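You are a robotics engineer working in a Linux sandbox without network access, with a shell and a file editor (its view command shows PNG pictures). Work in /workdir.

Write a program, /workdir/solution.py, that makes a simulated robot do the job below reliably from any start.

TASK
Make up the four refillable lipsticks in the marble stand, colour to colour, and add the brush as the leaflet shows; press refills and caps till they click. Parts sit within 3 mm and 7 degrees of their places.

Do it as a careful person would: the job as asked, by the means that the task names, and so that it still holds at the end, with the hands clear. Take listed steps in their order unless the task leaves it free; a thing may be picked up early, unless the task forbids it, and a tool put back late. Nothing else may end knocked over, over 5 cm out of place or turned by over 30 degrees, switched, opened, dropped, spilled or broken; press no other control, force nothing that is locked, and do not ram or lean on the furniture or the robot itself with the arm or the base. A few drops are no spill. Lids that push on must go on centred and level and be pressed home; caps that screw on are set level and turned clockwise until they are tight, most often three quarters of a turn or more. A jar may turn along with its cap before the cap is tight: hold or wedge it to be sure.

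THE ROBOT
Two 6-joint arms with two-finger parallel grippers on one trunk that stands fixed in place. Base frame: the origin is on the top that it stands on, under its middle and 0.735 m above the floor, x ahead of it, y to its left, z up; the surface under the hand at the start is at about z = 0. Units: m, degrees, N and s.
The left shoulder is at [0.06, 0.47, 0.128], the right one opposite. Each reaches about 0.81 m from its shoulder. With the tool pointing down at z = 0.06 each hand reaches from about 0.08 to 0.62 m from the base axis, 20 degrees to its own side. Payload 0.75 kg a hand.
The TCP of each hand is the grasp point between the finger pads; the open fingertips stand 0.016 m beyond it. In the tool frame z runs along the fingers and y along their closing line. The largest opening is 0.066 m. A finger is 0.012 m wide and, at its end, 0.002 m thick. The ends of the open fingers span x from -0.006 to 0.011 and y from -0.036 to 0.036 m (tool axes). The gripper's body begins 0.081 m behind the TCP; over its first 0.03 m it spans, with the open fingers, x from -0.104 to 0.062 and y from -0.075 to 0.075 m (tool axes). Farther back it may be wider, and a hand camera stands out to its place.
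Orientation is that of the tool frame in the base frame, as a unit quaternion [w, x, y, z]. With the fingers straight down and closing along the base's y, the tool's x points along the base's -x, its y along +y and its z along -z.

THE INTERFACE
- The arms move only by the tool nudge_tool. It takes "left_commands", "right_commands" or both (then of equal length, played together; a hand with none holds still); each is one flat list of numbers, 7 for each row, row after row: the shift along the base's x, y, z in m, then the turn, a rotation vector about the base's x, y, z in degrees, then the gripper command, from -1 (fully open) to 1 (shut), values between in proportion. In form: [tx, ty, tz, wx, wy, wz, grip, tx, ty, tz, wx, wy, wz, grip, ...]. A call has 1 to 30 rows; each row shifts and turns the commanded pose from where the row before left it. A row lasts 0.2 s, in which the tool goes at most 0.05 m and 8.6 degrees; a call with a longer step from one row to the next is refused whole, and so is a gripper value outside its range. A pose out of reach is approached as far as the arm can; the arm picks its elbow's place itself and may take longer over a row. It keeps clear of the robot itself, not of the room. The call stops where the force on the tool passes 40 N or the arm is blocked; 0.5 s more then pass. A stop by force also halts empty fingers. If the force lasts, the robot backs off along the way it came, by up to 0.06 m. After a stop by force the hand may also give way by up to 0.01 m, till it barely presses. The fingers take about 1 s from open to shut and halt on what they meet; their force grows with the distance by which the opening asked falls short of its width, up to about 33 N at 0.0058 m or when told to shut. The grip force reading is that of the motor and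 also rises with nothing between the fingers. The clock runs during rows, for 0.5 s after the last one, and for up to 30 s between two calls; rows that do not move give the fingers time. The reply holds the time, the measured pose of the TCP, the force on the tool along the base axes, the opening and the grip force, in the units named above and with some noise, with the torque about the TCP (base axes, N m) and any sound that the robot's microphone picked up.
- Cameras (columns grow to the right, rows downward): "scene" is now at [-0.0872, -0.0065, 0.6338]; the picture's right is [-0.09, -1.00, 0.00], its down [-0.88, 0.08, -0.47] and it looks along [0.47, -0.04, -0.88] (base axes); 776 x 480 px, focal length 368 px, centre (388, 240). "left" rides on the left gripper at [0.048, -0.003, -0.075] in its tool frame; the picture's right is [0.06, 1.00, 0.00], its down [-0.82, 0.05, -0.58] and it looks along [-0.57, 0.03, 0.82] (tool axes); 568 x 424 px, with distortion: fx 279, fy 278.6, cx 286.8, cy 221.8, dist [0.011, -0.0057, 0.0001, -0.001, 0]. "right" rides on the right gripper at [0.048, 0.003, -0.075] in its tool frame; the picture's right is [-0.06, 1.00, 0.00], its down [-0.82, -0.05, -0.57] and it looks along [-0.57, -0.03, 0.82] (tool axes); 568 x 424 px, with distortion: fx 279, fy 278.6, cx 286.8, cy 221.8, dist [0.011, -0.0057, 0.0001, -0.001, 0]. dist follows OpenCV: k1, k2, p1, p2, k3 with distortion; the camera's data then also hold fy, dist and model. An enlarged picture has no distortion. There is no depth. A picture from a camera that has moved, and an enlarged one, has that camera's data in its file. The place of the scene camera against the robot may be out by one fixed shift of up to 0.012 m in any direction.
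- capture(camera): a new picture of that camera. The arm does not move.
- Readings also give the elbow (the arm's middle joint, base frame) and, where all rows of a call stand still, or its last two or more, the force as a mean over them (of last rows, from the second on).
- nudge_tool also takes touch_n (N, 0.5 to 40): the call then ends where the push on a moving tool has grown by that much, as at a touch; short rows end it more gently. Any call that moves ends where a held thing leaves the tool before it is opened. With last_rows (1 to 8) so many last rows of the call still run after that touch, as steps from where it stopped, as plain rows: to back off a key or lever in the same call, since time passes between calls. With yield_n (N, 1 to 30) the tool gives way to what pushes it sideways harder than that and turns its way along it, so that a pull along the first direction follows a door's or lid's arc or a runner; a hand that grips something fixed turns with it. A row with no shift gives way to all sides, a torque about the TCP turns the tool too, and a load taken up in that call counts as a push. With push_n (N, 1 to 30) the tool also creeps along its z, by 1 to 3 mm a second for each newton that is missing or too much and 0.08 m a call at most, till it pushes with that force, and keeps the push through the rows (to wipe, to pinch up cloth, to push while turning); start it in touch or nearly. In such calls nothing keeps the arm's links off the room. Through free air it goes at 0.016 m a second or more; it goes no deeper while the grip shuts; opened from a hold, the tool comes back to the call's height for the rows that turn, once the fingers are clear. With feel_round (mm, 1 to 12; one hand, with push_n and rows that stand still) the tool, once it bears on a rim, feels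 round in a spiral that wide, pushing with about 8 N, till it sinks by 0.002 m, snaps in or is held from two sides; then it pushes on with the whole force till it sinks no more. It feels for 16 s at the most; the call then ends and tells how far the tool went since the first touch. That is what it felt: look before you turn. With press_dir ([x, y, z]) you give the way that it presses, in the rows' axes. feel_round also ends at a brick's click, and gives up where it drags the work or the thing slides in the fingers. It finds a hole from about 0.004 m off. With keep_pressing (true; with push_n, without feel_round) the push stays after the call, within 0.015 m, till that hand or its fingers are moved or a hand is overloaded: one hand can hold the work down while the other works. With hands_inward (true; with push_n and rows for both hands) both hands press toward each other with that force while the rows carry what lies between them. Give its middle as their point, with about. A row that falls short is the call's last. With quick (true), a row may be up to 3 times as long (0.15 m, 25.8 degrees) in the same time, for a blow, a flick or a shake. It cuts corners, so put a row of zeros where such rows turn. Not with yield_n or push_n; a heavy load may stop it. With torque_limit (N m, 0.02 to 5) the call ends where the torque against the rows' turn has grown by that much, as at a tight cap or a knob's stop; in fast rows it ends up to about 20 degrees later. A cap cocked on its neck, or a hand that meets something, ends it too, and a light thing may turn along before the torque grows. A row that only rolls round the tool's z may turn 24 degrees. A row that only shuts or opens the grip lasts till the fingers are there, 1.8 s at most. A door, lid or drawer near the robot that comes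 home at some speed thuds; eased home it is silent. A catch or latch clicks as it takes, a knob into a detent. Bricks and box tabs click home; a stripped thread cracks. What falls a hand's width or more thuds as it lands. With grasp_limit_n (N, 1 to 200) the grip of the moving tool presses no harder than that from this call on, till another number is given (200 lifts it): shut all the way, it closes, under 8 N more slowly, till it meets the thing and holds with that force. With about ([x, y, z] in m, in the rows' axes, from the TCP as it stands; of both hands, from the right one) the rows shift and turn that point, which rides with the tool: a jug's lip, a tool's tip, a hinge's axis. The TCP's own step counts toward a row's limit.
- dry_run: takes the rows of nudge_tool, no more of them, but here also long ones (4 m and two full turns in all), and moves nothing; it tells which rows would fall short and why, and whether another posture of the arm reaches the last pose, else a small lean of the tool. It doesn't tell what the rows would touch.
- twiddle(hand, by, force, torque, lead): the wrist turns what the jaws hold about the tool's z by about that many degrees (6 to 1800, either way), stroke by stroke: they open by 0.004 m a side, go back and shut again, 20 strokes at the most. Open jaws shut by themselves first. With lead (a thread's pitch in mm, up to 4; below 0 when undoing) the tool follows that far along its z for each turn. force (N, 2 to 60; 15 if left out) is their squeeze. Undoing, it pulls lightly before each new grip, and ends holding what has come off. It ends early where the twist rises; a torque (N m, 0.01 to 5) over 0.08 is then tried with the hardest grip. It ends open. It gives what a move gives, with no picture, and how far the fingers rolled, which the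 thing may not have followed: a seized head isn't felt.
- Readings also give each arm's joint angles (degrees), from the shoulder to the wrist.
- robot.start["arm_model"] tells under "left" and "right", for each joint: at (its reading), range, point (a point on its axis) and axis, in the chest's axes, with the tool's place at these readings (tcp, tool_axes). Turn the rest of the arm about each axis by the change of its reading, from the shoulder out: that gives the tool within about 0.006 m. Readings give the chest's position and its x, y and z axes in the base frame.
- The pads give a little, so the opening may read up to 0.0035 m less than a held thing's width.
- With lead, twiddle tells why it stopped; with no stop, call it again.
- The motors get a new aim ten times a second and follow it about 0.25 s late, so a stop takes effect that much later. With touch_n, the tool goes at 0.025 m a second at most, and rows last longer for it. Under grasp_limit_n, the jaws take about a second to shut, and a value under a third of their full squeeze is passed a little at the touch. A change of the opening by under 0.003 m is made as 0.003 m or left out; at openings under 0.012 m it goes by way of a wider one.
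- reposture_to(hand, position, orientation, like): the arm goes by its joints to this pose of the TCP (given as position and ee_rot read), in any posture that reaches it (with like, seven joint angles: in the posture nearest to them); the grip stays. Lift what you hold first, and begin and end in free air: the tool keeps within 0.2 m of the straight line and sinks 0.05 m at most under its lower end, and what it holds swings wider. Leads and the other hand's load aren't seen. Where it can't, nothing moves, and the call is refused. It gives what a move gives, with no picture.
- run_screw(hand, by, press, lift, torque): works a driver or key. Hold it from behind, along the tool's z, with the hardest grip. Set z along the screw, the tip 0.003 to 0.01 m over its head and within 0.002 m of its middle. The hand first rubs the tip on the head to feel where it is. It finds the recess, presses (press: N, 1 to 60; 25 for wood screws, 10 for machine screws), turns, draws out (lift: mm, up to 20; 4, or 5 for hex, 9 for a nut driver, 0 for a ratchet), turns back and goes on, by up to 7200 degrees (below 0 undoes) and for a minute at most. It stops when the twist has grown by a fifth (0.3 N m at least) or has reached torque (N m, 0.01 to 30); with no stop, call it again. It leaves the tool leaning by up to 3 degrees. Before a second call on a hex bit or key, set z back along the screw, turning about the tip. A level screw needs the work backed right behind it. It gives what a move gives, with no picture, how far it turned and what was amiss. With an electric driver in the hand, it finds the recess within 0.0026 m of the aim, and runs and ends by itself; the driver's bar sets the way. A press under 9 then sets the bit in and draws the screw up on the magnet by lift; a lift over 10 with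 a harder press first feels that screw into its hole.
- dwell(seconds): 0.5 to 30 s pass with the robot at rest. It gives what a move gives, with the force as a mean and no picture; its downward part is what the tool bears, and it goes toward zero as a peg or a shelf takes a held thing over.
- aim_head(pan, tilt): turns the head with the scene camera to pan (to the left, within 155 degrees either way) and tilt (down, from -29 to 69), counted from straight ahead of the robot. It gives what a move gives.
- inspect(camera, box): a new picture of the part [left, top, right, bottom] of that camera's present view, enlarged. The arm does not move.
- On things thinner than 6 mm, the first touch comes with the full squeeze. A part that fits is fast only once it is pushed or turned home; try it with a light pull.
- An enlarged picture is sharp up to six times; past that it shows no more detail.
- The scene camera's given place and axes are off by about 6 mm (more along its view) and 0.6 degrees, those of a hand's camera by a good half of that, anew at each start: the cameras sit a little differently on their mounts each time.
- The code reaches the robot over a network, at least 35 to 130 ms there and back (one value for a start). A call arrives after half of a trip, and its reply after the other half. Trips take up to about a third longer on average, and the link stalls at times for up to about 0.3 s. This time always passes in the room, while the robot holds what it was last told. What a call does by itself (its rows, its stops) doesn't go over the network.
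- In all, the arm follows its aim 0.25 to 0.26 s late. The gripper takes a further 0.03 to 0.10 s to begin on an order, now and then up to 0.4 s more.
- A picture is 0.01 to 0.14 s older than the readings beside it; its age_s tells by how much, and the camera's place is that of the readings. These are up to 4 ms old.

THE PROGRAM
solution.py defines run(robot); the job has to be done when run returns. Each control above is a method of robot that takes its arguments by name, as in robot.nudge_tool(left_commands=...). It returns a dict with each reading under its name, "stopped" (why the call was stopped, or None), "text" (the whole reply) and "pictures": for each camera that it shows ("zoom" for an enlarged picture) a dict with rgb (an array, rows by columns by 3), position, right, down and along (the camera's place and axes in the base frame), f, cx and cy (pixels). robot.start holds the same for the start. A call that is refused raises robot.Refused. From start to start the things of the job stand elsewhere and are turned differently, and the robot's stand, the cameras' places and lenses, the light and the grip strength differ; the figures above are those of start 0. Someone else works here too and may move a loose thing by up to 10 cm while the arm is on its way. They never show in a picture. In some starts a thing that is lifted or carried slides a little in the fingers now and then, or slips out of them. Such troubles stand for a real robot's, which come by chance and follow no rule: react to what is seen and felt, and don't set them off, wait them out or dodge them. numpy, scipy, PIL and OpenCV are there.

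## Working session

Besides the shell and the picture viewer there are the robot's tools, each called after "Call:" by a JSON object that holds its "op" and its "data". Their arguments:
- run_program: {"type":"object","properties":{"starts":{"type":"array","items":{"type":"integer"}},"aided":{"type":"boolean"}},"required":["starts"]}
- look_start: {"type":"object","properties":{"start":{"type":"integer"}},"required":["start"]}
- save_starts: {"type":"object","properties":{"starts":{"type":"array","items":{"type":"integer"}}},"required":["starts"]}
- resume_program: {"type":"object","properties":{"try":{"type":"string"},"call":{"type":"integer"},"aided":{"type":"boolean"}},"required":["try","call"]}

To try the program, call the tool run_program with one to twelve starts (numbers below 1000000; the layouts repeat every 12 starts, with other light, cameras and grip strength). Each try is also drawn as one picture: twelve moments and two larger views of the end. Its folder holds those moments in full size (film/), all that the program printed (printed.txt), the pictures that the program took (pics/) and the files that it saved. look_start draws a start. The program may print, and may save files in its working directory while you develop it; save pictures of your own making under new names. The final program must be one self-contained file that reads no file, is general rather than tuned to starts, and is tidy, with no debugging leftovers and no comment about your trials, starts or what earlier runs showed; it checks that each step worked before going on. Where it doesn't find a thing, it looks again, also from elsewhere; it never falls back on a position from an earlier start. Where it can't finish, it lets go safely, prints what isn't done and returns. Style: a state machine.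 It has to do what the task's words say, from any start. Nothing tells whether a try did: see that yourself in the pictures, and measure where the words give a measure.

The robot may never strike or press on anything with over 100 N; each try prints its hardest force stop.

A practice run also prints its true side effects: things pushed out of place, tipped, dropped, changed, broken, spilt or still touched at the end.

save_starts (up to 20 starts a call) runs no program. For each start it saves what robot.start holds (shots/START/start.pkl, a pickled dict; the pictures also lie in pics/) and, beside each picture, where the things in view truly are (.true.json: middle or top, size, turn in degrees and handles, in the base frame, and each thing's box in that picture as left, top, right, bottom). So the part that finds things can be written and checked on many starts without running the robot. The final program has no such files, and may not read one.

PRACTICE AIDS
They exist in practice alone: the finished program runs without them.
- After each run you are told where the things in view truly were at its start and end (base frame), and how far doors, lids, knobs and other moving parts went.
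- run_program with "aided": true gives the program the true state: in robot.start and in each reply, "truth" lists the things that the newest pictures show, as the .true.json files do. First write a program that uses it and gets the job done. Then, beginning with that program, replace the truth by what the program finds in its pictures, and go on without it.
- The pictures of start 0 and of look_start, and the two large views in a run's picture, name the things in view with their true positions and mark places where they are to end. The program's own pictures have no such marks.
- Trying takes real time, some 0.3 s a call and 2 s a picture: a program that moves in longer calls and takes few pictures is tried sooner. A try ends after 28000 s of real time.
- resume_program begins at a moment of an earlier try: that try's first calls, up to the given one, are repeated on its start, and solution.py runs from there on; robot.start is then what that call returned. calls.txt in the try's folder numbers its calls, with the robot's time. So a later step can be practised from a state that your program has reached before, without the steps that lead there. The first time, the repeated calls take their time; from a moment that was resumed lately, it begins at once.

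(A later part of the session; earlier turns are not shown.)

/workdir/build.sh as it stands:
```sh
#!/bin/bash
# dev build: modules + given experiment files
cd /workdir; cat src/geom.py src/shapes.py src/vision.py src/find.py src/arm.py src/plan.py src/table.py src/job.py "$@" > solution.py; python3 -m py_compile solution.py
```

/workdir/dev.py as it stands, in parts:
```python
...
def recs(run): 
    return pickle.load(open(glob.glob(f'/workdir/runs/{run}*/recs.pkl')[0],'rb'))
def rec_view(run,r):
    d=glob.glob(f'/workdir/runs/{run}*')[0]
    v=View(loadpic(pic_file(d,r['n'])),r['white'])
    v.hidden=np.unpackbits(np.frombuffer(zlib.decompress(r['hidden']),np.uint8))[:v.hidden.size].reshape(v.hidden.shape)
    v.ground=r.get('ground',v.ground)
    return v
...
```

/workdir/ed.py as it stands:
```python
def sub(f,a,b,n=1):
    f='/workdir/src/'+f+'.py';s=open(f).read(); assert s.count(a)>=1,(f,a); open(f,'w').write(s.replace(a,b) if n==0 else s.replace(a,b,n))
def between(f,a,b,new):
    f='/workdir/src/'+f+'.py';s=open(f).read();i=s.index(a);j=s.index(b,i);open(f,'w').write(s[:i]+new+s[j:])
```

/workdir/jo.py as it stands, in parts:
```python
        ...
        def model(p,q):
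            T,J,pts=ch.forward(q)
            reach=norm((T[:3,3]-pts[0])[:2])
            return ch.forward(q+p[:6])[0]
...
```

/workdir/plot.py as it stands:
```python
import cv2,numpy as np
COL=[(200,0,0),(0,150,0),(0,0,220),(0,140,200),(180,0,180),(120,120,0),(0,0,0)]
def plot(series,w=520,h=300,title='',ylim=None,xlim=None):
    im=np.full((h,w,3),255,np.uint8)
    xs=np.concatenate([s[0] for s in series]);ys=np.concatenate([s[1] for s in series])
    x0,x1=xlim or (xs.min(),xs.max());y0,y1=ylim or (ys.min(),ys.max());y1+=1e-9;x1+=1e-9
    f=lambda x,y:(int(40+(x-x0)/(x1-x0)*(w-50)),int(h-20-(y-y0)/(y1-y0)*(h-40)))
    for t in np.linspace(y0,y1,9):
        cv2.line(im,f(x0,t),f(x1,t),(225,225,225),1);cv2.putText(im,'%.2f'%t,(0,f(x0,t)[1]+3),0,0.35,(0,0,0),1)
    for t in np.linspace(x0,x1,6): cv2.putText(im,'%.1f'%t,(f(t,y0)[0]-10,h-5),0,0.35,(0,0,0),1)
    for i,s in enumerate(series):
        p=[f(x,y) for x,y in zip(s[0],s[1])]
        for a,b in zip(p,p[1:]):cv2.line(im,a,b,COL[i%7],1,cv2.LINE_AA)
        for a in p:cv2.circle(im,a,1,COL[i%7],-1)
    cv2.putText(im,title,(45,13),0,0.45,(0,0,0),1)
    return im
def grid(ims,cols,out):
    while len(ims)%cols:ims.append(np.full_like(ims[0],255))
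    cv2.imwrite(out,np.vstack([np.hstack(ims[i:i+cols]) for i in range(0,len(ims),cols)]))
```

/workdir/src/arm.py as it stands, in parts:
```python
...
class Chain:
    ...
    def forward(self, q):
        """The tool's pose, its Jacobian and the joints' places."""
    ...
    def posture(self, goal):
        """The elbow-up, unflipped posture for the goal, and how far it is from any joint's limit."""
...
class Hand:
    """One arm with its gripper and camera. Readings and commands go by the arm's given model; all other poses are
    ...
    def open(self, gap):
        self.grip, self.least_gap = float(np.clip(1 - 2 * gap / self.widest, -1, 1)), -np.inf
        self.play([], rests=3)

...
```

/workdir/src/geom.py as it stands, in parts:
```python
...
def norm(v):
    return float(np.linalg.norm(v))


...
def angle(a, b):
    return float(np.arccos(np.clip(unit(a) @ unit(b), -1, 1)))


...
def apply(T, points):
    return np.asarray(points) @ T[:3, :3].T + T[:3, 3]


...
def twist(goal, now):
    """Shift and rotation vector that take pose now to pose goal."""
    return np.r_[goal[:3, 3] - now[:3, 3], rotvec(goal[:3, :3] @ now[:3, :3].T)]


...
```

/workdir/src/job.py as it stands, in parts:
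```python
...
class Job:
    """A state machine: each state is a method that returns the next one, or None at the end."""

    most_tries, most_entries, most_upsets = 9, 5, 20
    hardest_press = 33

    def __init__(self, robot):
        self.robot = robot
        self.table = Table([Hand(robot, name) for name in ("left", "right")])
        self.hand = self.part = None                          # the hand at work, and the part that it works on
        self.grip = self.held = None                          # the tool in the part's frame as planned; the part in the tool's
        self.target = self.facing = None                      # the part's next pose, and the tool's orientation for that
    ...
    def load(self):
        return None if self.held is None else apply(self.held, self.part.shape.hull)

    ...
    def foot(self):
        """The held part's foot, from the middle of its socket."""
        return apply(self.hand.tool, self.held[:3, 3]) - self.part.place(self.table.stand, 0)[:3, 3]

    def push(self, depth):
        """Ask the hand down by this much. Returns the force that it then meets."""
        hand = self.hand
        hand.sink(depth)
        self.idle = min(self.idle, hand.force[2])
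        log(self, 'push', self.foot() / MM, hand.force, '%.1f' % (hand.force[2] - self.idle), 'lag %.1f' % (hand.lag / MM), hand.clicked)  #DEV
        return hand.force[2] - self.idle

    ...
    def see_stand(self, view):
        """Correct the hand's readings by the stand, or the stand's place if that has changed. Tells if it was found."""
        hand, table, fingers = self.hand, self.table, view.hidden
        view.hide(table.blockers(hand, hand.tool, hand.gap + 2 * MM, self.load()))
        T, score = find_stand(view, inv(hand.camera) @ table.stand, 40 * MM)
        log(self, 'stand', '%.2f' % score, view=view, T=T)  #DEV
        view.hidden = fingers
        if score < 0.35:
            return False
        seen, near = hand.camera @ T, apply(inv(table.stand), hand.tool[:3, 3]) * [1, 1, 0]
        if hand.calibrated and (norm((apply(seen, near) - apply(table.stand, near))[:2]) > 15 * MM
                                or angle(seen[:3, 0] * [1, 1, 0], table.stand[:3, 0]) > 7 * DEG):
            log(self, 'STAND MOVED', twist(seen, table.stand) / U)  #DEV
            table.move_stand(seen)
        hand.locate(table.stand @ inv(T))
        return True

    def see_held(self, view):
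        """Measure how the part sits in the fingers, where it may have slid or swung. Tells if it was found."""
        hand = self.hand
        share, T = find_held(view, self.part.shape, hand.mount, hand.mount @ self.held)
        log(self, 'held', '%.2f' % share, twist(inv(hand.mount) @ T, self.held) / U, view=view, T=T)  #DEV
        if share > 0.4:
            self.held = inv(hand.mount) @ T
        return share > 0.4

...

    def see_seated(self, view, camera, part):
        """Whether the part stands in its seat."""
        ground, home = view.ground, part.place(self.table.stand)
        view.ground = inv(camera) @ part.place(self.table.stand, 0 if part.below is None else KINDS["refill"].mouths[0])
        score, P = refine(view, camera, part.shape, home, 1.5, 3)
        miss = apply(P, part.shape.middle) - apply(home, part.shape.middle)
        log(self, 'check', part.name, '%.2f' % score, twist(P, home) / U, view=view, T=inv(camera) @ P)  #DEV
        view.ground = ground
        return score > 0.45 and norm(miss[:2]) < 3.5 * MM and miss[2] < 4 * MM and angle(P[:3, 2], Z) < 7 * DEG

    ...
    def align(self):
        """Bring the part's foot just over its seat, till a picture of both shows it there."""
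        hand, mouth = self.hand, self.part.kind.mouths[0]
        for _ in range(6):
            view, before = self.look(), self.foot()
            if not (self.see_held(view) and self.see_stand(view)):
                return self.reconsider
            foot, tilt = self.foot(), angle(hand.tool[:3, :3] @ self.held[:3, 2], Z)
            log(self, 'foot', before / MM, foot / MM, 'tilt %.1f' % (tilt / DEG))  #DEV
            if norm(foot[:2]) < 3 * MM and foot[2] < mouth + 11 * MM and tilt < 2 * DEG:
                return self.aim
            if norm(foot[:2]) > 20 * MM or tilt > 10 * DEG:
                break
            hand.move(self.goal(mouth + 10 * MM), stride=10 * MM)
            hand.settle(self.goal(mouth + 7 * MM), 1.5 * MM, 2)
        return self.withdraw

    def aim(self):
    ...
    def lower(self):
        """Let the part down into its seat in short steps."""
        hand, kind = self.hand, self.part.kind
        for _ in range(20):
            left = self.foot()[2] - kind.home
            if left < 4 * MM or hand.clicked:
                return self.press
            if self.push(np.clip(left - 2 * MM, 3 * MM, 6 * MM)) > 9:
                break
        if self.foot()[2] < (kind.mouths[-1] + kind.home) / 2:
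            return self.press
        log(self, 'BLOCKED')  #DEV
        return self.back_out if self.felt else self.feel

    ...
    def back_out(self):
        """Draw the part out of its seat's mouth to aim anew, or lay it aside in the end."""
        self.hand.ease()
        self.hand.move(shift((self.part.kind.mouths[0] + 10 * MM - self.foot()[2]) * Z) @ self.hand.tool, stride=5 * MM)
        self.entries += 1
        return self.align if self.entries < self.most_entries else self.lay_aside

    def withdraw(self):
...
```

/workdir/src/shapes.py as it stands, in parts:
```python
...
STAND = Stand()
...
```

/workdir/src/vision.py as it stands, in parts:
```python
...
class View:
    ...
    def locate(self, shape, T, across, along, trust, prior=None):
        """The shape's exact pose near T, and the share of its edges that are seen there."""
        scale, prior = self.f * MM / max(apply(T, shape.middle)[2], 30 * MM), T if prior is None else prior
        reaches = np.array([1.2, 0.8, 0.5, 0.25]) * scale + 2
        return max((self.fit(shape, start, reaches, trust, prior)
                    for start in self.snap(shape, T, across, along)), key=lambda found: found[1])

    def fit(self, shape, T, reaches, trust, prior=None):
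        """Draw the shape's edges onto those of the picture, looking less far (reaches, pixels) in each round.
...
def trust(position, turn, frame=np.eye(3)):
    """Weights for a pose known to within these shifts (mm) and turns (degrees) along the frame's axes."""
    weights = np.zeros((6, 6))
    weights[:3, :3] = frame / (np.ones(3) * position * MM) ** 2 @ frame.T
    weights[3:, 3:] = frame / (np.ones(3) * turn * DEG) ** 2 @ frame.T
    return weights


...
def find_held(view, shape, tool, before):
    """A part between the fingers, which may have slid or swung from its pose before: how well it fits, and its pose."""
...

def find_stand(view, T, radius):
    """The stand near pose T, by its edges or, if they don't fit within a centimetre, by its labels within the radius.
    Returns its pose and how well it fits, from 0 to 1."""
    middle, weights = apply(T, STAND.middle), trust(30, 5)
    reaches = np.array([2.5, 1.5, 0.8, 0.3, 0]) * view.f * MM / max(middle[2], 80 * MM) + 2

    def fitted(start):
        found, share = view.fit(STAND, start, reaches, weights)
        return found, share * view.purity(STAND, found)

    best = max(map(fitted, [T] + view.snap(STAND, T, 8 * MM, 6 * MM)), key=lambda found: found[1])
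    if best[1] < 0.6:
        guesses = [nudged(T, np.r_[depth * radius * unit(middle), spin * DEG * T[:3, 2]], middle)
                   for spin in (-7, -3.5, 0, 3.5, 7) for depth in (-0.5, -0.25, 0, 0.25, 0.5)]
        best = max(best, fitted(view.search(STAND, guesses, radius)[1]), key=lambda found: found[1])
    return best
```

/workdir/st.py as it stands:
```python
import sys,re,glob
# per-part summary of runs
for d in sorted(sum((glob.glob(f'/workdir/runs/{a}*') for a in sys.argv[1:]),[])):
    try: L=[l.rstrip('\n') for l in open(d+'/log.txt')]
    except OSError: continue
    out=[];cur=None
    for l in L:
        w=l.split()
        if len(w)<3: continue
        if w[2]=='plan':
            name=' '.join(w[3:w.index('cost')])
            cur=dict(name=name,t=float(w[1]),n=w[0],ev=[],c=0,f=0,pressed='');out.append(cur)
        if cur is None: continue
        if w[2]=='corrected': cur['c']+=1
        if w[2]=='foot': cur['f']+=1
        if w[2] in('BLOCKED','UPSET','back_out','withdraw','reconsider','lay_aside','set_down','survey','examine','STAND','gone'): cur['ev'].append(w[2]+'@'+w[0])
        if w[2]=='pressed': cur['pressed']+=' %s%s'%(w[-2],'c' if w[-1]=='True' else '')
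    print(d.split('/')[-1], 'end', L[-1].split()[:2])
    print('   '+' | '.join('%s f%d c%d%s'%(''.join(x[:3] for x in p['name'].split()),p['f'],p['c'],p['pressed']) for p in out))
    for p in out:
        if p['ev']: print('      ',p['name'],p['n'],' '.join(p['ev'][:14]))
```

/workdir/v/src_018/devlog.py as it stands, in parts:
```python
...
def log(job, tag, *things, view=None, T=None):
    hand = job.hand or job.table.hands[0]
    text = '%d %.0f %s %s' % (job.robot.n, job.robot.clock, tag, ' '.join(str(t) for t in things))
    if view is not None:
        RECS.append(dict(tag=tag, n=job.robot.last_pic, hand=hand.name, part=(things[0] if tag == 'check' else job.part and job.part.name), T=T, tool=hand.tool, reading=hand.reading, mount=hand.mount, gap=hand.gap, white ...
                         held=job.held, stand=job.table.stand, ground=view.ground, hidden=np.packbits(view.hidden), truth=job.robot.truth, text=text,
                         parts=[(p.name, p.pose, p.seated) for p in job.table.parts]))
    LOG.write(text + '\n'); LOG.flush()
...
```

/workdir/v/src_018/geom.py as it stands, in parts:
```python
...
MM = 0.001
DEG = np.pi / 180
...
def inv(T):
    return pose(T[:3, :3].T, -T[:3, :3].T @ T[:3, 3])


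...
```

```bash
cd /workdir && python3 - <<'E'
from ed import *
between('job',"    def see_held(self, view):","    def see_seated(",'''    def see_held(self, view, measured=False):
        """Measure how the part sits in the fingers, where it may have slid or swung. A hold that was measured before
        is kept unless another fits clearly better: a socket's rim can pass for the foot. Tells if the part was found."""
        hand, shape = self.hand, self.part.shape
        before = hand.mount @ self.held
        share, T = find_held(view, shape, hand.mount, before)
        if measured:
            kept = view.fit(shape, before, (3, 2.5), trust(0.15, 0.1))[1]
            log(self, 'same', '%.2f %.2f' % (kept, share), twist(inv(hand.mount) @ T, self.held) / U)  #DEV
            if kept > max(share - (0.25 if self.part.is_brush else 0.12), 0.5):
                share, T = kept, before
        log(self, 'held', '%.2f' % share, twist(inv(hand.mount) @ T, self.held) / U, view=view, T=T)  #DEV
        if share > 0.4:
            self.held = inv(hand.mount) @ T
        return share > 0.4

''')
sub('job',"if not (self.see_held(view) and self.see_stand(view)):","if not (self.see_held(view, measured=True) and self.see_stand(view)):")
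sub('job',"tilt > 10 * DEG:\n                break","tilt > 7 * DEG:\n                break")
sub('job',"""            if self.push(np.clip(left - 2 * MM, 3 * MM, 6 * MM)) > 9:
""","""            inside = self.foot()[2] < kind.mouths[-1] - 4 * MM
            if self.push(np.clip(left - 2 * MM, 3 * MM, (6 if inside else 3.5) * MM)) > 9:
""")
sub('job',"return self.back_out if self.felt else self.feel","return self.back_out if self.felt or self.part.is_brush else self.feel")
sub('job','''        """Draw the part out of its seat's mouth to aim anew, or lay it aside in the end."""''','''        """Draw the part out of its seat's mouth."""''')
sub('job',"""        self.entries += 1
        return self.align if self.entries < self.most_entries else self.lay_aside
""","""        return self.withdraw
""")
sub('job',"most_tries, most_entries, most_upsets = 9, 5, 20","most_tries, most_entries, most_upsets = 9, 7, 20")
sub('job',"return score > 0.45 and norm(miss[:2]) < 3.5 * MM and miss[2] < 4 * MM and angle(P[:3, 2], Z) < 7 * DEG",
"""return (score > 0.45 and norm(miss[:2]) < 2.5 * MM + 0.03 * part.shape.length and miss[2] < 4 * MM
                and angle(P[:3, 2], Z) < 7 * DEG)""")
sub('vision',"middle, weights = apply(T, STAND.middle), trust(30, 5)","middle, weights = apply(T, STAND.middle), trust(30, [tilt, tilt, 5], T[:3, :3])")
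sub('vision','''def find_stand(view, T, radius):
    """The stand near pose T, by its edges or, if they don't fit within a centimetre, by its labels within the radius.
    Returns its pose and how well it fits, from 0 to 1."""''','''def find_stand(view, T, radius, tilt=5):
    """The stand near pose T, whose tilt is good to so many degrees: by its edges or, if they don't fit within a
    centimetre, by its labels within the radius. Returns its pose and how well it fits, from 0 to 1."""''')
E
export OMP_NUM_THREADS=1; cat > kf.py <<'E'
from dev import *
tilt=float(sys.argv[1]);E=[];F=[]
for s in (0,1,3,9):
    run=f'018_start{s}';st=pickle.load(open(f'shots/{s}/start.pkl','rb'))
    class Rb: start=st
    hands={n:Hand(Rb,n) for n in ('left','right')};S=None;cnt={'left':0,'right':0}
    for r in recs(run):
        if r['tag']!='stand': continue
        S=r['stand'] if S is None else S
        h=hands[r['hand']];h.mount=r['mount'];h.reading=r['reading'];h.q=h.model.posture(r['reading'])[0]
        if np.abs(twist(h.model.forward(h.q)[0],r['reading'])).max()>1e-3: continue
        T=r['T'];sc=float(r['text'].split()[3])
        if r['part']=='brush' or cnt[h.name]<3:
            T,sc=find_stand(rec_view(run,r),inv(h.camera)@S,40*MM,tilt if cnt[h.name] else 5)
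        e=twist(S@inv(T)@h.mount,h.tool)/U
        if (r['part']=='brush' and cnt.setdefault('b',0)<4) or (cnt[h.name]<3 and len(sys.argv)>2): print(s,r['n'],h.name,r['part'],'%.2f'%sc,e);cnt['b']=cnt.get('b',0)+(r['part']=='brush')
        if cnt[h.name]>0: (F if r['part']=='brush' else E).append(e)
        if sc>0.35: h.locate(S@inv(T));cnt[h.name]+=1
    print({n:h.fault/([DEG]*6+[MM]*3) for n,h in hands.items()})
for A in (E,F): print('rms',np.sqrt(np.mean(np.square(A),0)),'max',np.abs(A).max(0))
E
python3 kf.py 5 v; python3 kf.py 0.5
```

```text
0 15 left plum case 0.83 [-6.78 -6.88  4.19 -2.89  3.78  0.71]
0 30 left plum case 0.83 [ 1.22  0.63 -0.39  0.25  0.2  -0.11]
0 33 left plum case 0.89 [ 0.56 -0.02 -0.1   0.   -0.09  0.13]
0 146 right ruby refill 0.86 [ 3.98 -6.31 -0.1  -0.81 -0.48  3.49]
0 160 right ruby refill 0.90 [ 1.82 -0.97  0.46  0.27  0.19 -0.14]
0 163 right ruby refill 0.86 [ 0.09 -0.51 -0.37  0.4   0.24 -0.17]
0 452 right brush 0.78 [-2.46 -0.19  0.57 -0.43 -0.81 -0.03]
0 455 right brush 0.95 [ 0.47 -0.18 -1.45  0.08  0.12 -0.07]
0 472 right brush 0.98 [ 1.31 -1.17  1.26 -0.15  1.05  0.11]
0 475 right brush 0.98 [ 0.45  0.82  0.58 -0.14  0.12  0.02]
{'left': array([-0.91, -0.29, -0.05,  4.93, -1.09, -0.93,  1.86, -0.62,  0.8 ]), 'right': array([ 0.3 ,  0.08,  0.25, -0.44,  0.62, -3.2 ,  3.77, -3.11,  2.98])}
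1 15 left plum case 0.88 [25.18 15.87 -0.16  1.57  1.69  0.62]
1 29 left plum case 0.92 [ 0.1   0.55 -0.69 -0.16  0.04  0.  ]
1 32 left plum case 0.92 [ 0.51 -0.21  0.24  0.12  0.18  0.05]
1 138 right ruby refill 0.69 [24.17 11.83  0.42 -0.91 -6.34  1.17]
1 152 right ruby refill 0.98 [-1.78  0.55 -0.23 -0.32  1.26  0.18]
1 156 right ruby refill 0.98 [ 0.3  -0.85 -0.04  0.94  0.4  -0.16]
1 480 right brush 0.46 [-6.21 12.17 13.4  -4.09 -0.95  0.88]
1 493 right brush 0.87 [-2.25 -5.06 -7.86  1.56  0.15  0.48]
1 498 right brush 0.87 [ 0.05 -2.84 -0.89  1.65 -0.91 -0.45]
1 501 right brush 1.00 [ 9.18 -1.19 -2.36  1.63  3.76 -0.1 ]
{'left': array([-0.64,  0.37, -0.24,  1.37,  2.1 , -0.15, 25.94,  9.52,  1.07]), 'right': array([ 1.25,  1.33, -1.21, -6.32, -1.02,  1.9 , 18.09,  5.39,  4.71])}
3 15 left plum case 0.81 [ 3.42  4.26  2.16 -0.31  0.88 -0.26]
3 30 left plum case 0.79 [ 0.79  0.95 -0.46 -0.36  0.52  0.03]
3 34 left plum case 0.84 [ 0.53 -0.71  0.15  0.52  0.18  0.02]
3 151 right ruby refill 0.83 [ 6.7   3.51 -1.33 -0.8  -1.52  0.03]
3 165 right ruby refill 0.98 [ 1.51  0.76  1.   -1.03  1.07  0.37]
3 168 right ruby refill 0.97 [-0.01  0.28 -0.31 -0.39 -0.24  0.21]
3 458 right brush 0.84 [-2.41 -0.22  0.89  0.08 -0.59  0.15]
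3 461 right brush 0.92 [ 1.14 -0.1  -0.32 -0.01  0.21 -0.06]
3 473 right brush 0.99 [ 0.45 -0.47  0.35 -0.11  0.19  0.1 ]
{'left': array([-0.72,  0.53, -1.04,  1.84,  0.75, -1.18,  5.71,  6.94,  0.22]), 'right': array([-0.37,  0.24, -0.14, -1.13,  0.81, -0.15,  2.03,  6.11, -0.23])}
9 15 left plum case 0.75 [-13.32  -0.64   6.49  -3.85   4.47   1.02]
9 29 left plum case 0.83 [ 2.24  1.36  0.05 -0.04  0.84 -0.08]
9 33 left plum case 0.84 [-0.14 -0.01 -0.07  0.06 -0.39 -0.07]
9 151 right ruby refill 0.78 [ 3.9   3.04 -2.08 -1.35 -3.31  0.47]
9 165 right ruby refill 0.98 [-0.93 -0.21 -0.12 -0.1   0.26  0.02]
9 168 right ruby refill 0.99 [ 0.43 -0.26  0.14  0.12  0.08 -0.03]
9 456 right brush 0.87 [-4.21 -1.6  -3.09  0.37 -1.42 -0.09]
9 459 right brush 0.88 [ 6.11 -0.09  3.04 -0.87  1.56  0.09]
9 463 right brush 0.93 [ 0.1  -0.31 -1.1   0.11  0.12 -0.04]
9 473 right brush 0.98 [ 0.62 -0.18  0.49 -0.25  0.75  0.02]
{'left': array([-1.25, -0.52, -0.23,  6.69, -2.03, -1.38, -0.53,  9.95,  0.08]), 'right': array([ 0.33,  0.3 ,  0.01, -3.27,  0.83,  0.48, -1.92,  6.62,  1.11])}
rms [1.31 0.64 0.66 0.34 0.66 0.13] max [6.85 3.2  4.65 1.48 3.43 0.66]
rms [2.8  2.11 2.61 0.8  0.98 0.21] max [ 9.18 12.17 13.4   4.09  3.76  0.88]
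0 452 right brush 0.77 [-0.55 -0.64 -0.12 -0.18 -0.01  0.02]
0 455 right brush 0.95 [-0.95  0.27 -0.99 -0.04 -0.12 -0.07]
0 472 right brush 0.98 [ 0.16 -0.79  1.15 -0.17  0.08  0.09]
0 475 right brush 0.97 [ 0.45  0.67  0.78 -0.16  0.09 -0.01]
{'left': array([-0.9 , -0.28, -0.05,  4.93, -1.09, -0.93,  1.89, -0.58,  0.82]), 'right': array([ 0.16,  0.18,  0.09, -0.38,  0.6 , -3.31,  4.6 , -4.21,  2.39])}
1 480 right brush 0.42 [-2.32  3.36  0.66 -0.21  0.1   0.52]
1 493 right brush 0.86 [-1.07 -2.31  4.94  0.01 -0.    0.72]
1 498 right brush 0.87 [ 0.8   0.24 -0.93  0.23 -0.14 -0.44]
1 501 right brush 0.99 [ 1.2   0.21 -2.1   0.34  0.12 -0.02]
{'left': array([-0.64,  0.37, -0.23,  1.37,  2.1 , -0.15, 25.93,  9.51,  1.07]), 'right': array([ 1.74,  0.64, -0.6 , -6.24, -0.51,  1.62, 18.45,  8.26,  2.06])}
3 458 right brush 0.84 [-0.62 -0.11  0.48  0.03 -0.06  0.17]
3 461 right brush 0.92 [ 0.23 -0.2  -0.36  0.09 -0.04 -0.05]
3 473 right brush 0.99 [ 0.23 -0.39  0.25 -0.06 -0.01  0.1 ]
{'left': array([-0.74,  0.53, -1.05,  1.84,  0.76, -1.2 ,  5.54,  6.91,  0.2 ]), 'right': array([-0.31,  0.38, -0.23, -1.11,  0.76, -0.04,  2.76,  5.51,  0.12])}
9 456 right brush 0.86 [-0.94 -0.74 -2.65 -0.06 -0.18 -0.1 ]
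9 459 right brush 0.88 [ 2.14 -1.09  2.21 -0.29  0.03  0.09]
9 463 right brush 0.95 [ 0.07 -0.19 -0.91  0.06  0.08 -0.05]
9 473 right brush 0.99 [-0.04  0.04  0.13 -0.07  0.14  0.03]
{'left': array([-1.22, -0.52, -0.23,  6.69, -2.03, -1.36, -0.37,  9.99,  0.09]), 'right': array([ 0.4 ,  0.26,  0.06, -3.3 ,  0.84,  0.52, -1.87,  7.02,  1.32])}
rms [1.32 0.6  0.66 0.29 0.65 0.12] max [6.83 3.19 4.63 1.48 3.45 0.66]
rms [0.76 0.76 1.31 0.15 0.09 0.19] max [2.32 3.36 4.94 0.41 0.19 0.72]
```

```bash
cd /workdir && python3 - <<'E'
from ed import *
sub('job',"T, score = find_stand(view, inv(hand.camera) @ table.stand, 40 * MM)","T, score = find_stand(view, inv(hand.camera) @ table.stand, 40 * MM, 0.7 if hand.calibrated else 5)")
sub('job',"        hand.locate(table.stand @ inv(T))\n","        log(self, 'off', twist(table.stand @ inv(T) @ hand.mount, hand.tool) / U)  #DEV\n        hand.locate(table.stand @ inv(T))\n")
E
./build.sh src/devlog.py; export OMP_NUM_THREADS=1; python3 t.py 1 2>&1 | tail -5
```

```text
1 17s cas3 l l-7 c0.6 | cas2 l l0 c0.3 | cas1 l l0 c0.3 | cas0 l l0 c0.3 | ref0 r l14 c0.5 | ref1 r l0 c0.1 | ref2 r l0 c0.1 | ref3 r l0 c0.0 | cap3 l l-7 c0.4 | cap2 l l0 c0.1 | cap1 l l0 c0.1 | cap0 l l0 c0.1 | bru4 r l55 c2.3 [  23.   -8.  152.   63.   35. -116.] [109.   4. 140. -81.  52. -45.] c2 0.1
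```

Call:
{"op": "run_program", "data": {"starts": [1,9,2,4,5,6,7,8], "aided": true}}

```text
start 1: the program ran to its end; ended at 713 s after 483 calls; force stops 0; side effects: none; picture: runs/019_start1/film.png
truly, at the start (base frame, m): marble stand middle [0.143, -0.025, 0.013], turned -112.0 degrees; lipstick case middle [0.064, 0.285, 0.019], turned -87.0 degrees; lipstick case middle [0.13, 0.195, 0.019], turned -87.0 degrees; lipstick case middle [0.066, 0.2, 0.019], turned -87.0 degrees; lipstick case middle [0.124, 0.283, 0.019], turned -87.0 degrees; short lip brush middle [0.245, -0.285, 0.017], turned -4.0 degrees; lipstick refill middle [0.169, -0.246, 0.032], turned -94.0 degrees; refill case cap middle [0.248, 0.202, 0.028], turned -87.0 degrees; lipstick refill middle [0.084, -0.24, 0.032], turned -44.0 degrees; refill case cap middle [0.186, 0.291, 0.028], turned -87.0 degrees; lipstick refill middle [0.179, -0.317, 0.032], turned 6.0 degrees; refill case cap middle [0.248, 0.288, 0.028], turned -87.0 degrees; lipstick refill middle [0.094, -0.311, 0.032], turned 56.0 degrees; refill case cap middle [0.188, 0.205, 0.028], turned -87.0 degrees; refill leaflet middle [0.493, -0.083, 0.133], turned -85.0 degrees; case tray middle [0.156, 0.244, 0.008], turned -87.0 degrees
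truly, at the end (base frame, m): marble stand middle [0.143, -0.025, 0.013], turned -112.0 degrees; lipstick case middle [0.184, 0.062, 0.029], turned -111.0 degrees; lipstick case middle [0.165, 0.016, 0.029], turned -76.0 degrees; lipstick case middle [0.147, -0.03, 0.029], turned -58.0 degrees; lipstick case middle [0.129, -0.077, 0.029], turned -81.0 degrees; short lip brush middle [0.112, -0.119, 0.069], turned -157.0 degrees; refill case cap middle [0.184, 0.062, 0.068], turned -141.0 degrees; refill case cap middle [0.165, 0.016, 0.068], turned -81.0 degrees; refill case cap middle [0.147, -0.03, 0.068], turned -114.0 degrees; refill case cap middle [0.129, -0.077, 0.068], turned -58.0 degrees; refill tray middle [0.156, -0.28, 0.009], turned -94.0 degrees; case tray middle [0.156, 0.244, 0.008], turned -87.0 degrees; refill leaflet middle [0.493, -0.083, 0.133], turned -85.0 degrees
All four lipsticks are made up and the brush is in place.
real 954 s

start 9: the program ran to its end; ended at 768 s after 513 calls; force stops 0; side effects: none; picture: runs/019_start9/film.png
truly, at the start (base frame, m): marble stand middle [0.13, -0.029, 0.013], turned -80.0 degrees; lipstick case middle [0.021, 0.272, 0.019], turned -86.0 degrees; lipstick case middle [0.09, 0.184, 0.019], turned -86.0 degrees; lipstick case middle [0.025, 0.187, 0.019], turned -86.0 degrees; lipstick case middle [0.081, 0.272, 0.019], turned -86.0 degrees; short lip brush middle [0.182, -0.273, 0.017], turned -3.0 degrees; lipstick refill middle [0.105, -0.236, 0.032], turned -93.0 degrees; refill case cap middle [0.207, 0.195, 0.028], turned -86.0 degrees; lipstick refill middle [0.02, -0.232, 0.032], turned -43.0 degrees; refill case cap middle [0.142, 0.282, 0.028], turned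 -86.0 degrees; lipstick refill middle [0.117, -0.306, 0.032], turned 7.0 degrees; refill case cap middle [0.205, 0.281, 0.028], turned -86.0 degrees; lipstick refill middle [0.032, -0.302, 0.032], turned 57.0 degrees; refill case cap middle [0.147, 0.196, 0.028], turned -86.0 degrees; refill leaflet middle [0.442, -0.077, 0.133], turned -81.0 degrees; case tray middle [0.114, 0.234, 0.008], turned -86.0 degrees
truly, at the end (base frame, m): marble stand middle [0.13, -0.029, 0.013], turned -80.0 degrees; lipstick case middle [0.119, 0.066, 0.029], turned -80.0 degrees; lipstick case middle [0.128, 0.018, 0.029], turned -108.0 degrees; lipstick case middle [0.137, -0.031, 0.029], turned -82.0 degrees; lipstick case middle [0.145, -0.081, 0.029], turned -109.0 degrees; short lip brush middle [0.154, -0.126, 0.069], turned -141.0 degrees; refill case cap middle [0.119, 0.066, 0.068], turned -126.0 degrees; refill case cap middle [0.128, 0.018, 0.068], turned -111.0 degrees; refill case cap middle [0.137, -0.031, 0.068], turned -60.0 degrees; refill case cap middle [0.145, -0.081, 0.068], turned -63.0 degrees; refill tray middle [0.094, -0.269, 0.009], turned -93.0 degrees; case tray middle [0.114, 0.234, 0.008], turned -86.0 degrees; refill leaflet middle [0.442, -0.077, 0.133], turned -81.0 degrees
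All four lipsticks are made up and the brush is in place.
real 1046 s

start 2: the program ran to its end; ended at 731 s after 510 calls; force stops 0; side effects: none; picture: runs/019_start2/film.png
truly, at the start (base frame, m): marble stand middle [0.158, -0.024, 0.013], turned -105.0 degrees; lipstick case middle [0.022, 0.267, 0.019], turned -90.0 degrees; lipstick case middle [0.084, 0.174, 0.019], turned -90.0 degrees; lipstick case middle [0.02, 0.183, 0.019], turned -90.0 degrees; lipstick case middle [0.082, 0.262, 0.019], turned -90.0 degrees; short lip brush middle [0.168, -0.276, 0.017], turned 0.0 degrees; lipstick refill middle [0.089, -0.243, 0.032], turned -90.0 degrees; refill case cap middle [0.202, 0.176, 0.028], turned -90.0 degrees; lipstick refill middle [0.004, -0.243, 0.032], turned -40.0 degrees; refill case cap middle [0.144, 0.268, 0.028], turned -90.0 degrees; lipstick refill middle [0.104, -0.313, 0.032], turned 10.0 degrees; refill case cap middle [0.206, 0.262, 0.028], turned -90.0 degrees; lipstick refill middle [0.019, -0.313, 0.032], turned 60.0 degrees; refill case cap middle [0.142, 0.182, 0.028], turned -90.0 degrees; refill leaflet middle [0.395, -0.034, 0.133], turned -86.0 degrees; case tray middle [0.112, 0.222, 0.008], turned -90.0 degrees
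truly, at the end (base frame, m): marble stand middle [0.158, -0.024, 0.013], turned -105.0 degrees; lipstick case middle [0.187, 0.067, 0.029], turned -104.0 degrees; lipstick case middle [0.174, 0.018, 0.029], turned -38.0 degrees; lipstick case middle [0.162, -0.029, 0.029], turned -134.0 degrees; lipstick case middle [0.15, -0.078, 0.029], turned -47.0 degrees; short lip brush middle [0.138, -0.123, 0.069], turned -149.0 degrees; refill case cap middle [0.187, 0.067, 0.068], turned -140.0 degrees; refill case cap middle [0.174, 0.018, 0.068], turned -76.0 degrees; refill case cap middle [0.162, -0.029, 0.068], turned -83.0 degrees; refill case cap middle [0.15, -0.078, 0.068], turned -85.0 degrees; refill tray middle [0.08, -0.278, 0.009], turned -90.0 degrees; case tray middle [0.112, 0.222, 0.008], turned -90.0 degrees; refill leaflet middle [0.395, -0.034, 0.133], turned -86.0 degrees
All four lipsticks are made up and the brush is in place.
real 991 s

start 4: the program ran to its end; ended at 767 s after 518 calls; force stops 0; side effects: none; picture: runs/019_start4/film.png
truly, at the start (base frame, m): marble stand middle [0.103, -0.028, 0.013], turned -89.0 degrees; lipstick case middle [0.032, 0.262, 0.019], turned -86.0 degrees; lipstick case middle [0.1, 0.173, 0.019], turned -86.0 degrees; lipstick case middle [0.036, 0.177, 0.019], turned -86.0 degrees; lipstick case middle [0.092, 0.261, 0.019], turned -86.0 degrees; short lip brush middle [0.193, -0.279, 0.017], turned -4.0 degrees; lipstick refill middle [0.117, -0.24, 0.032], turned -94.0 degrees; refill case cap middle [0.218, 0.184, 0.028], turned -86.0 degrees; lipstick refill middle [0.032, -0.234, 0.032], turned -44.0 degrees; refill case cap middle [0.153, 0.271, 0.028], turned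 -86.0 degrees; lipstick refill middle [0.127, -0.311, 0.032], turned 6.0 degrees; refill case cap middle [0.216, 0.27, 0.028], turned -86.0 degrees; lipstick refill middle [0.042, -0.304, 0.032], turned 56.0 degrees; refill case cap middle [0.157, 0.185, 0.028], turned -86.0 degrees; refill leaflet middle [0.436, 0.028, 0.133], turned -99.0 degrees; case tray middle [0.125, 0.223, 0.008], turned -86.0 degrees
truly, at the end (base frame, m): marble stand middle [0.103, -0.028, 0.013], turned -89.0 degrees; lipstick case middle [0.107, 0.068, 0.029], turned -84.0 degrees; lipstick case middle [0.108, 0.019, 0.029], turned -21.0 degrees; lipstick case middle [0.109, -0.031, 0.029], turned -29.0 degrees; lipstick case middle [0.109, -0.082, 0.029], turned -91.0 degrees; short lip brush middle [0.11, -0.127, 0.069], turned -148.0 degrees; refill case cap middle [0.107, 0.068, 0.068], turned -119.0 degrees; refill case cap middle [0.108, 0.019, 0.068], turned -15.0 degrees; refill case cap middle [0.109, -0.031, 0.068], turned -79.0 degrees; refill case cap middle [0.109, -0.082, 0.068], turned 51.0 degrees; refill tray middle [0.108, -0.268, 0.009], turned -93.0 degrees; case tray middle [0.125, 0.223, 0.008], turned -86.0 degrees; refill leaflet middle [0.436, 0.028, 0.133], turned -99.0 degrees
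All four lipsticks are made up and the brush is in place.
real 1029 s

start 5: the program ran to its end; ended at 841 s after 549 calls; force stops 0; side effects: none; picture: runs/019_start5/film.png
truly, at the start (base frame, m): marble stand middle [0.163, -0.031, 0.013], turned -76.0 degrees; lipstick case middle [0.086, 0.264, 0.019], turned -91.0 degrees; lipstick case middle [0.147, 0.17, 0.019], turned -91.0 degrees; lipstick case middle [0.083, 0.179, 0.019], turned -91.0 degrees; lipstick case middle [0.146, 0.258, 0.019], turned -91.0 degrees; short lip brush middle [0.23, -0.276, 0.017], turned 0.0 degrees; lipstick refill middle [0.151, -0.242, 0.032], turned -90.0 degrees; refill case cap middle [0.265, 0.171, 0.028], turned -91.0 degrees; lipstick refill middle [0.066, -0.242, 0.032], turned -40.0 degrees; refill case cap middle [0.208, 0.263, 0.028], turned -91.0 degrees; lipstick refill middle [0.166, -0.312, 0.032], turned 10.0 degrees; refill case cap middle [0.27, 0.257, 0.028], turned -91.0 degrees; lipstick refill middle [0.081, -0.312, 0.032], turned 60.0 degrees; refill case cap middle [0.205, 0.178, 0.028], turned -91.0 degrees; refill leaflet middle [0.455, 0.007, 0.133], turned -89.0 degrees; case tray middle [0.176, 0.218, 0.008], turned -91.0 degrees
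truly, at the end (base frame, m): marble stand middle [0.163, -0.032, 0.013], turned -76.0 degrees; lipstick case middle [0.146, 0.063, 0.029], turned -100.0 degrees; lipstick case middle [0.158, 0.015, 0.029], turned -102.0 degrees; lipstick case middle [0.17, -0.034, 0.029], turned -93.0 degrees; lipstick case middle [0.182, -0.083, 0.029], turned -77.0 degrees; short lip brush middle [0.193, -0.127, 0.069], turned -90.0 degrees; refill case cap middle [0.146, 0.063, 0.068], turned -113.0 degrees; refill case cap middle [0.158, 0.015, 0.068], turned -74.0 degrees; refill case cap middle [0.17, -0.034, 0.068], turned -84.0 degrees; refill case cap middle [0.182, -0.083, 0.068], turned -122.0 degrees; refill tray middle [0.144, -0.273, 0.009], turned -89.0 degrees; case tray middle [0.176, 0.218, 0.008], turned -91.0 degrees
All four lipsticks are made up and the brush is in place.
real 1166 s

start 6: the program ran to its end; ended at 756 s after 532 calls; force stops 0; side effects: none; picture: runs/019_start6/film.png
truly, at the start (base frame, m): marble stand middle [0.161, -0.024, 0.013], turned -102.0 degrees; lipstick case middle [0.029, 0.27, 0.019], turned -90.0 degrees; lipstick case middle [0.091, 0.177, 0.019], turned -90.0 degrees; lipstick case middle [0.027, 0.185, 0.019], turned -90.0 degrees; lipstick case middle [0.089, 0.265, 0.019], turned -90.0 degrees; short lip brush middle [0.215, -0.281, 0.017], turned -3.0 degrees; lipstick refill middle [0.138, -0.242, 0.032], turned -93.0 degrees; refill case cap middle [0.209, 0.18, 0.028], turned -90.0 degrees; lipstick refill middle [0.054, -0.237, 0.032], turned -43.0 degrees; refill case cap middle [0.151, 0.271, 0.028], turned -90.0 degrees; lipstick refill middle [0.149, -0.313, 0.032],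 turned 7.0 degrees; refill case cap middle [0.213, 0.266, 0.028], turned -90.0 degrees; lipstick refill middle [0.065, -0.308, 0.032], turned 57.0 degrees; refill case cap middle [0.149, 0.185, 0.028], turned -90.0 degrees; refill leaflet middle [0.429, 0.018, 0.133], turned -104.0 degrees; refill tray middle [0.126, -0.277, 0.009], turned -93.0 degrees
truly, at the end (base frame, m): marble stand middle [0.161, -0.023, 0.013], turned -102.0 degrees; lipstick case middle [0.187, 0.069, 0.029], turned -102.0 degrees; lipstick case middle [0.177, 0.021, 0.029], turned -82.0 degrees; lipstick case middle [0.166, -0.028, 0.029], turned -87.0 degrees; lipstick case middle [0.156, -0.077, 0.029], turned -86.0 degrees; short lip brush middle [0.146, -0.122, 0.069], turned -147.0 degrees; refill case cap middle [0.187, 0.069, 0.068], turned -125.0 degrees; refill case cap middle [0.177, 0.021, 0.068], turned -90.0 degrees; refill case cap middle [0.166, -0.028, 0.068], turned -85.0 degrees; refill case cap middle [0.156, -0.077, 0.068], turned -84.0 degrees; refill tray middle [0.127, -0.276, 0.009], turned -93.0 degrees; case tray middle [0.119, 0.225, 0.008], turned -90.0 degrees; refill leaflet middle [0.429, 0.018, 0.133], turned -104.0 degrees
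All four lipsticks are made up and the brush is in place.
real 1051 s

start 7: the program ran to its end; ended at 692 s after 489 calls; force stops 0; side effects: none; picture: runs/019_start7/film.png
truly, at the start (base frame, m): marble stand middle [0.15, -0.023, 0.013], turned -117.0 degrees; lipstick case middle [0.087, 0.287, 0.019], turned -92.0 degrees; lipstick case middle [0.146, 0.192, 0.019], turned -92.0 degrees; lipstick case middle [0.082, 0.202, 0.019], turned -92.0 degrees; lipstick case middle [0.147, 0.28, 0.019], turned -92.0 degrees; short lip brush middle [0.239, -0.274, 0.017], turned -3.0 degrees; lipstick refill middle [0.161, -0.236, 0.032], turned -93.0 degrees; refill case cap middle [0.264, 0.19, 0.028], turned -92.0 degrees; lipstick refill middle [0.077, -0.232, 0.032], turned -43.0 degrees; refill case cap middle [0.209, 0.284, 0.028], turned -92.0 degrees; lipstick refill middle [0.173, -0.307, 0.032], turned 7.0 degrees; refill case cap middle [0.271, 0.276, 0.028], turned -92.0 degrees; lipstick refill middle [0.088, -0.303, 0.032], turned 57.0 degrees; refill case cap middle [0.204, 0.198, 0.028], turned -92.0 degrees; refill leaflet middle [0.456, 0.022, 0.133], turned -87.0 degrees; refill tray middle [0.15, -0.271, 0.009], turned -93.0 degrees
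truly, at the end (base frame, m): marble stand middle [0.15, -0.023, 0.013], turned -117.0 degrees; lipstick case middle [0.199, 0.06, 0.029], turned -143.0 degrees; lipstick case middle [0.176, 0.016, 0.029], turned -73.0 degrees; lipstick case middle [0.154, -0.029, 0.029], turned -72.0 degrees; lipstick case middle [0.131, -0.074, 0.029], turned -70.0 degrees; short lip brush middle [0.11, -0.115, 0.069], turned -147.0 degrees; refill case cap middle [0.199, 0.06, 0.068], turned -73.0 degrees; refill case cap middle [0.176, 0.016, 0.068], turned -120.0 degrees; refill case cap middle [0.154, -0.029, 0.068], turned -126.0 degrees; refill case cap middle [0.131, -0.074, 0.068], turned -95.0 degrees; refill tray middle [0.149, -0.269, 0.009], turned -92.0 degrees; case tray middle [0.175, 0.239, 0.008], turned -92.0 degrees
All four lipsticks are made up and the brush is in place.
real 948 s

start 8: the program ran to its end; ended at 755 s after 517 calls; force stops 0; side effects: none; picture: runs/019_start8/film.png
truly, at the start (base frame, m): marble stand middle [0.168, -0.028, 0.013], turned -104.0 degrees; lipstick case middle [0.018, 0.299, 0.019], turned -93.0 degrees; lipstick case middle [0.075, 0.202, 0.019], turned -93.0 degrees; lipstick case middle [0.012, 0.214, 0.019], turned -93.0 degrees; lipstick case middle [0.078, 0.29, 0.019], turned -93.0 degrees; short lip brush middle [0.213, -0.269, 0.017], turned 1.0 degrees; lipstick refill middle [0.134, -0.236, 0.032], turned -89.0 degrees; refill case cap middle [0.193, 0.198, 0.028], turned -93.0 degrees; lipstick refill middle [0.049, -0.238, 0.032], turned -39.0 degrees; refill case cap middle [0.14, 0.293, 0.028], turned -93.0 degrees; lipstick refill middle [0.15, -0.306, 0.032], turned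 11.0 degrees; refill case cap middle [0.202, 0.284, 0.028], turned -93.0 degrees; lipstick refill middle [0.065, -0.307, 0.032], turned 61.0 degrees; refill case cap middle [0.133, 0.207, 0.028], turned -93.0 degrees; refill leaflet middle [0.456, -0.031, 0.133], turned -108.0 degrees; refill tray middle [0.124, -0.271, 0.009], turned -89.0 degrees
truly, at the end (base frame, m): marble stand middle [0.168, -0.028, 0.013], turned -104.0 degrees; lipstick case middle [0.197, 0.063, 0.029], turned -118.0 degrees; lipstick case middle [0.185, 0.015, 0.029], turned -64.0 degrees; lipstick case middle [0.173, -0.033, 0.029], turned -132.0 degrees; lipstick case middle [0.161, -0.082, 0.029], turned -100.0 degrees; short lip brush middle [0.15, -0.127, 0.069], turned -149.0 degrees; refill case cap middle [0.197, 0.063, 0.068], turned -82.0 degrees; refill case cap middle [0.185, 0.015, 0.068], turned -75.0 degrees; refill case cap middle [0.173, -0.033, 0.068], turned -99.0 degrees; refill case cap middle [0.161, -0.082, 0.068], turned -94.0 degrees; refill tray middle [0.127, -0.266, 0.009], turned -88.0 degrees; case tray middle [0.106, 0.249, 0.008], turned -93.0 degrees; refill leaflet middle [0.456, -0.031, 0.133], turned -108.0 degrees
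All four lipsticks are made up and the brush is in place.
real 1030 s
```

```bash
cd /workdir && cp solution.py v/sol_019.py && mkdir -p v/src_019 && cp src/*.py v/src_019/ && python3 st.py 019_ && cat > tr.py <<'E'
from dev import *
# when do trays / stand move?
for d in sorted(glob.glob(f'/workdir/runs/{sys.argv[1]}*')):
    run=d.split('/')[-1];last={};out=[]
    for r in recs(run):
        for t in r['truth'] or []:
            if 'tray' in t['name'] or 'stand' in t['name']:
                c=np.r_[np.array(t['centre'][:2])/MM,t['yaw']]
                if t['name'] in last and norm(c-last[t['name']][0])>1.6: out.append(f"{t['name']} {last[t['name']][1]}-{r['n']} {r['part']} {c-last[t['name']][0]}")
                last[t['name']]=(c,r['n'])
    print(run,out)
E
python3 tr.py 019_
```

```text
019_start1 end ['482', '709']
   plucas f2 c1 8.5 | petcas f2 c0 6.0 | corcas f2 c1 7.7 | rubcas f2 c6 8.4 | rubref f2 c6 14.0c | corref f2 c0 11.2c | petref f2 c2 20.9c | pluref f2 c9 14.6c | plucap f2 c5 6.5c | petcap f2 c1 14.3c | corcap f2 c0 10.7c | rubcap f2 c0 9.1c | bru f2 c1 6.2
       petal refill 220 BLOCKED@244
019_start2 end ['509', '727']
   plucas f2 c5 5.9 | petcas f2 c1 10.4 | corcas f2 c0 9.1 | rubcas f2 c0 5.1 | rubref f2 c0 17.4c | corref f2 c0 21.0c | petref f2 c5 17.3c | pluref f2 c8 20.2c | plucap f2 c5 20.4c | petcap f2 c3 8.6c | corcap f2 c0 16.2c | rubcap f2 c2 8.0c | bru f2 c7 8.6
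019_start4 end ['517', '763']
   plucas f2 c4 8.0 | petcas f2 c1 7.1 | corcas f2 c4 11.9 | rubcas f2 c0 11.0 | rubref f2 c4 22.9c | corref f2 c0 22.5c | petref f2 c0 19.1c | pluref f2 c5 18.8c | plucap f0 c0 | plucap f2 c9 4.5c | petcap f2 c1 14.3c | corcap f2 c2 12.5c | rubcap f2 c3 15.2c | bru f2 c3 6.2
       coral case 78 BLOCKED@111
       plum cap 303 survey@309 examine@316
019_start5 end ['548', '836']
   plucas f2 c0 6.8 | petcas f0 c0 | petcas f2 c6 5.1 | corcas f2 c0 8.3 | rubcas f2 c0 7.5 | rubref f2 c0 21.5c | corref f2 c6 23.8c | petref f2 c2 14.1c | pluref f2 c2 16.9c | plucap f0 c0 | plucap f3 c10 1.9c | petcap f2 c1 17.5c | corcap f2 c4 14.4c | rubcap f2 c1 12.9c | bru f3 c1 5.2
       petal case 42 survey@47 examine@53
       plum cap 309 survey@317 examine@324
       plum cap 327 BLOCKED@363 back_out@365 withdraw@367 BLOCKED@385
019_start6 end ['531', '752']
   plucas f2 c0 6.2 | petcas f2 c9 7.9 | corcas f2 c0 9.8 | rubcas f2 c1 5.3 | rubref f2 c0 22.6c | corref f2 c2 23.9c | petref f2 c2 21.7c | pluref f2 c1 17.9c | plucap f1 c3 22.4c | petcap f2 c5 6.2c | corcap f2 c1 14.2c | rubcap f2 c0 12.1c | bru f4 c16 5.5
       brush 457 BLOCKED@485 back_out@485 withdraw@487
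019_start7 end ['488', '688']
   plucas f2 c2 7.8 | petcas f2 c4 7.9 | corcas f2 c1 8.4 | rubcas f2 c4 6.0 | rubref f2 c1 15.3c | corref f2 c2 13.0c | petref f2 c0 20.4c | pluref f2 c0 13.9c | plucap f1 c1 9.6c | petcap f2 c3 11.2c | corcap f2 c0 8.4c | rubcap f2 c2 11.9c | bru f4 c4 6.5
       brush 426 BLOCKED@455 back_out@455 withdraw@457
019_start8 end ['516', '752']
   plucas f2 c8 8.3 | petcas f0 c0 | petcas f2 c6 8.3 | corcas f2 c2 5.6 | rubcas f2 c0 9.7 | rubref f2 c1 14.3c | corref f2 c1 13.7c | petref f2 c5 20.7c | pluref f2 c1 21.5c | plucap f1 c8 11.2c | petcap f2 c1 8.8c | corcap f2 c5 11.6c | rubcap f2 c0 9.8c | bru f2 c3 7.7
       petal case 54 survey@61 examine@68
019_start9 end ['512', '764']
   plucas f2 c2 5.6 | petcas f2 c7 7.3 | corcas f2 c3 10.6 | rubcas f2 c0 5.5 | rubref f2 c0 16.1c | corref f2 c8 19.6c | petref f2 c1 20.0c | pluref f2 c2 15.9c | plucap f2 c12 2.8c | petcap f2 c2 9.6c | corcap f2 c4 9.5c | rubcap f2 c2 13.9c | bru f2 c5 6.1
       plum cap 305 BLOCKED@346
019_start1 []
019_start2 []
019_start4 ['refill tray 482-488 brush [4. 6. 1.]']
019_start5 ['refill tray 514-520 brush [3. 5. 1.]']
019_start6 []
019_start7 ['refill tray 434-440 brush [-1.  1.  1.]']
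019_start8 ['refill tray 482-488 brush [3. 6. 1.]']
019_start9 ['refill tray 474-481 brush [0. 2. 0.]']
```

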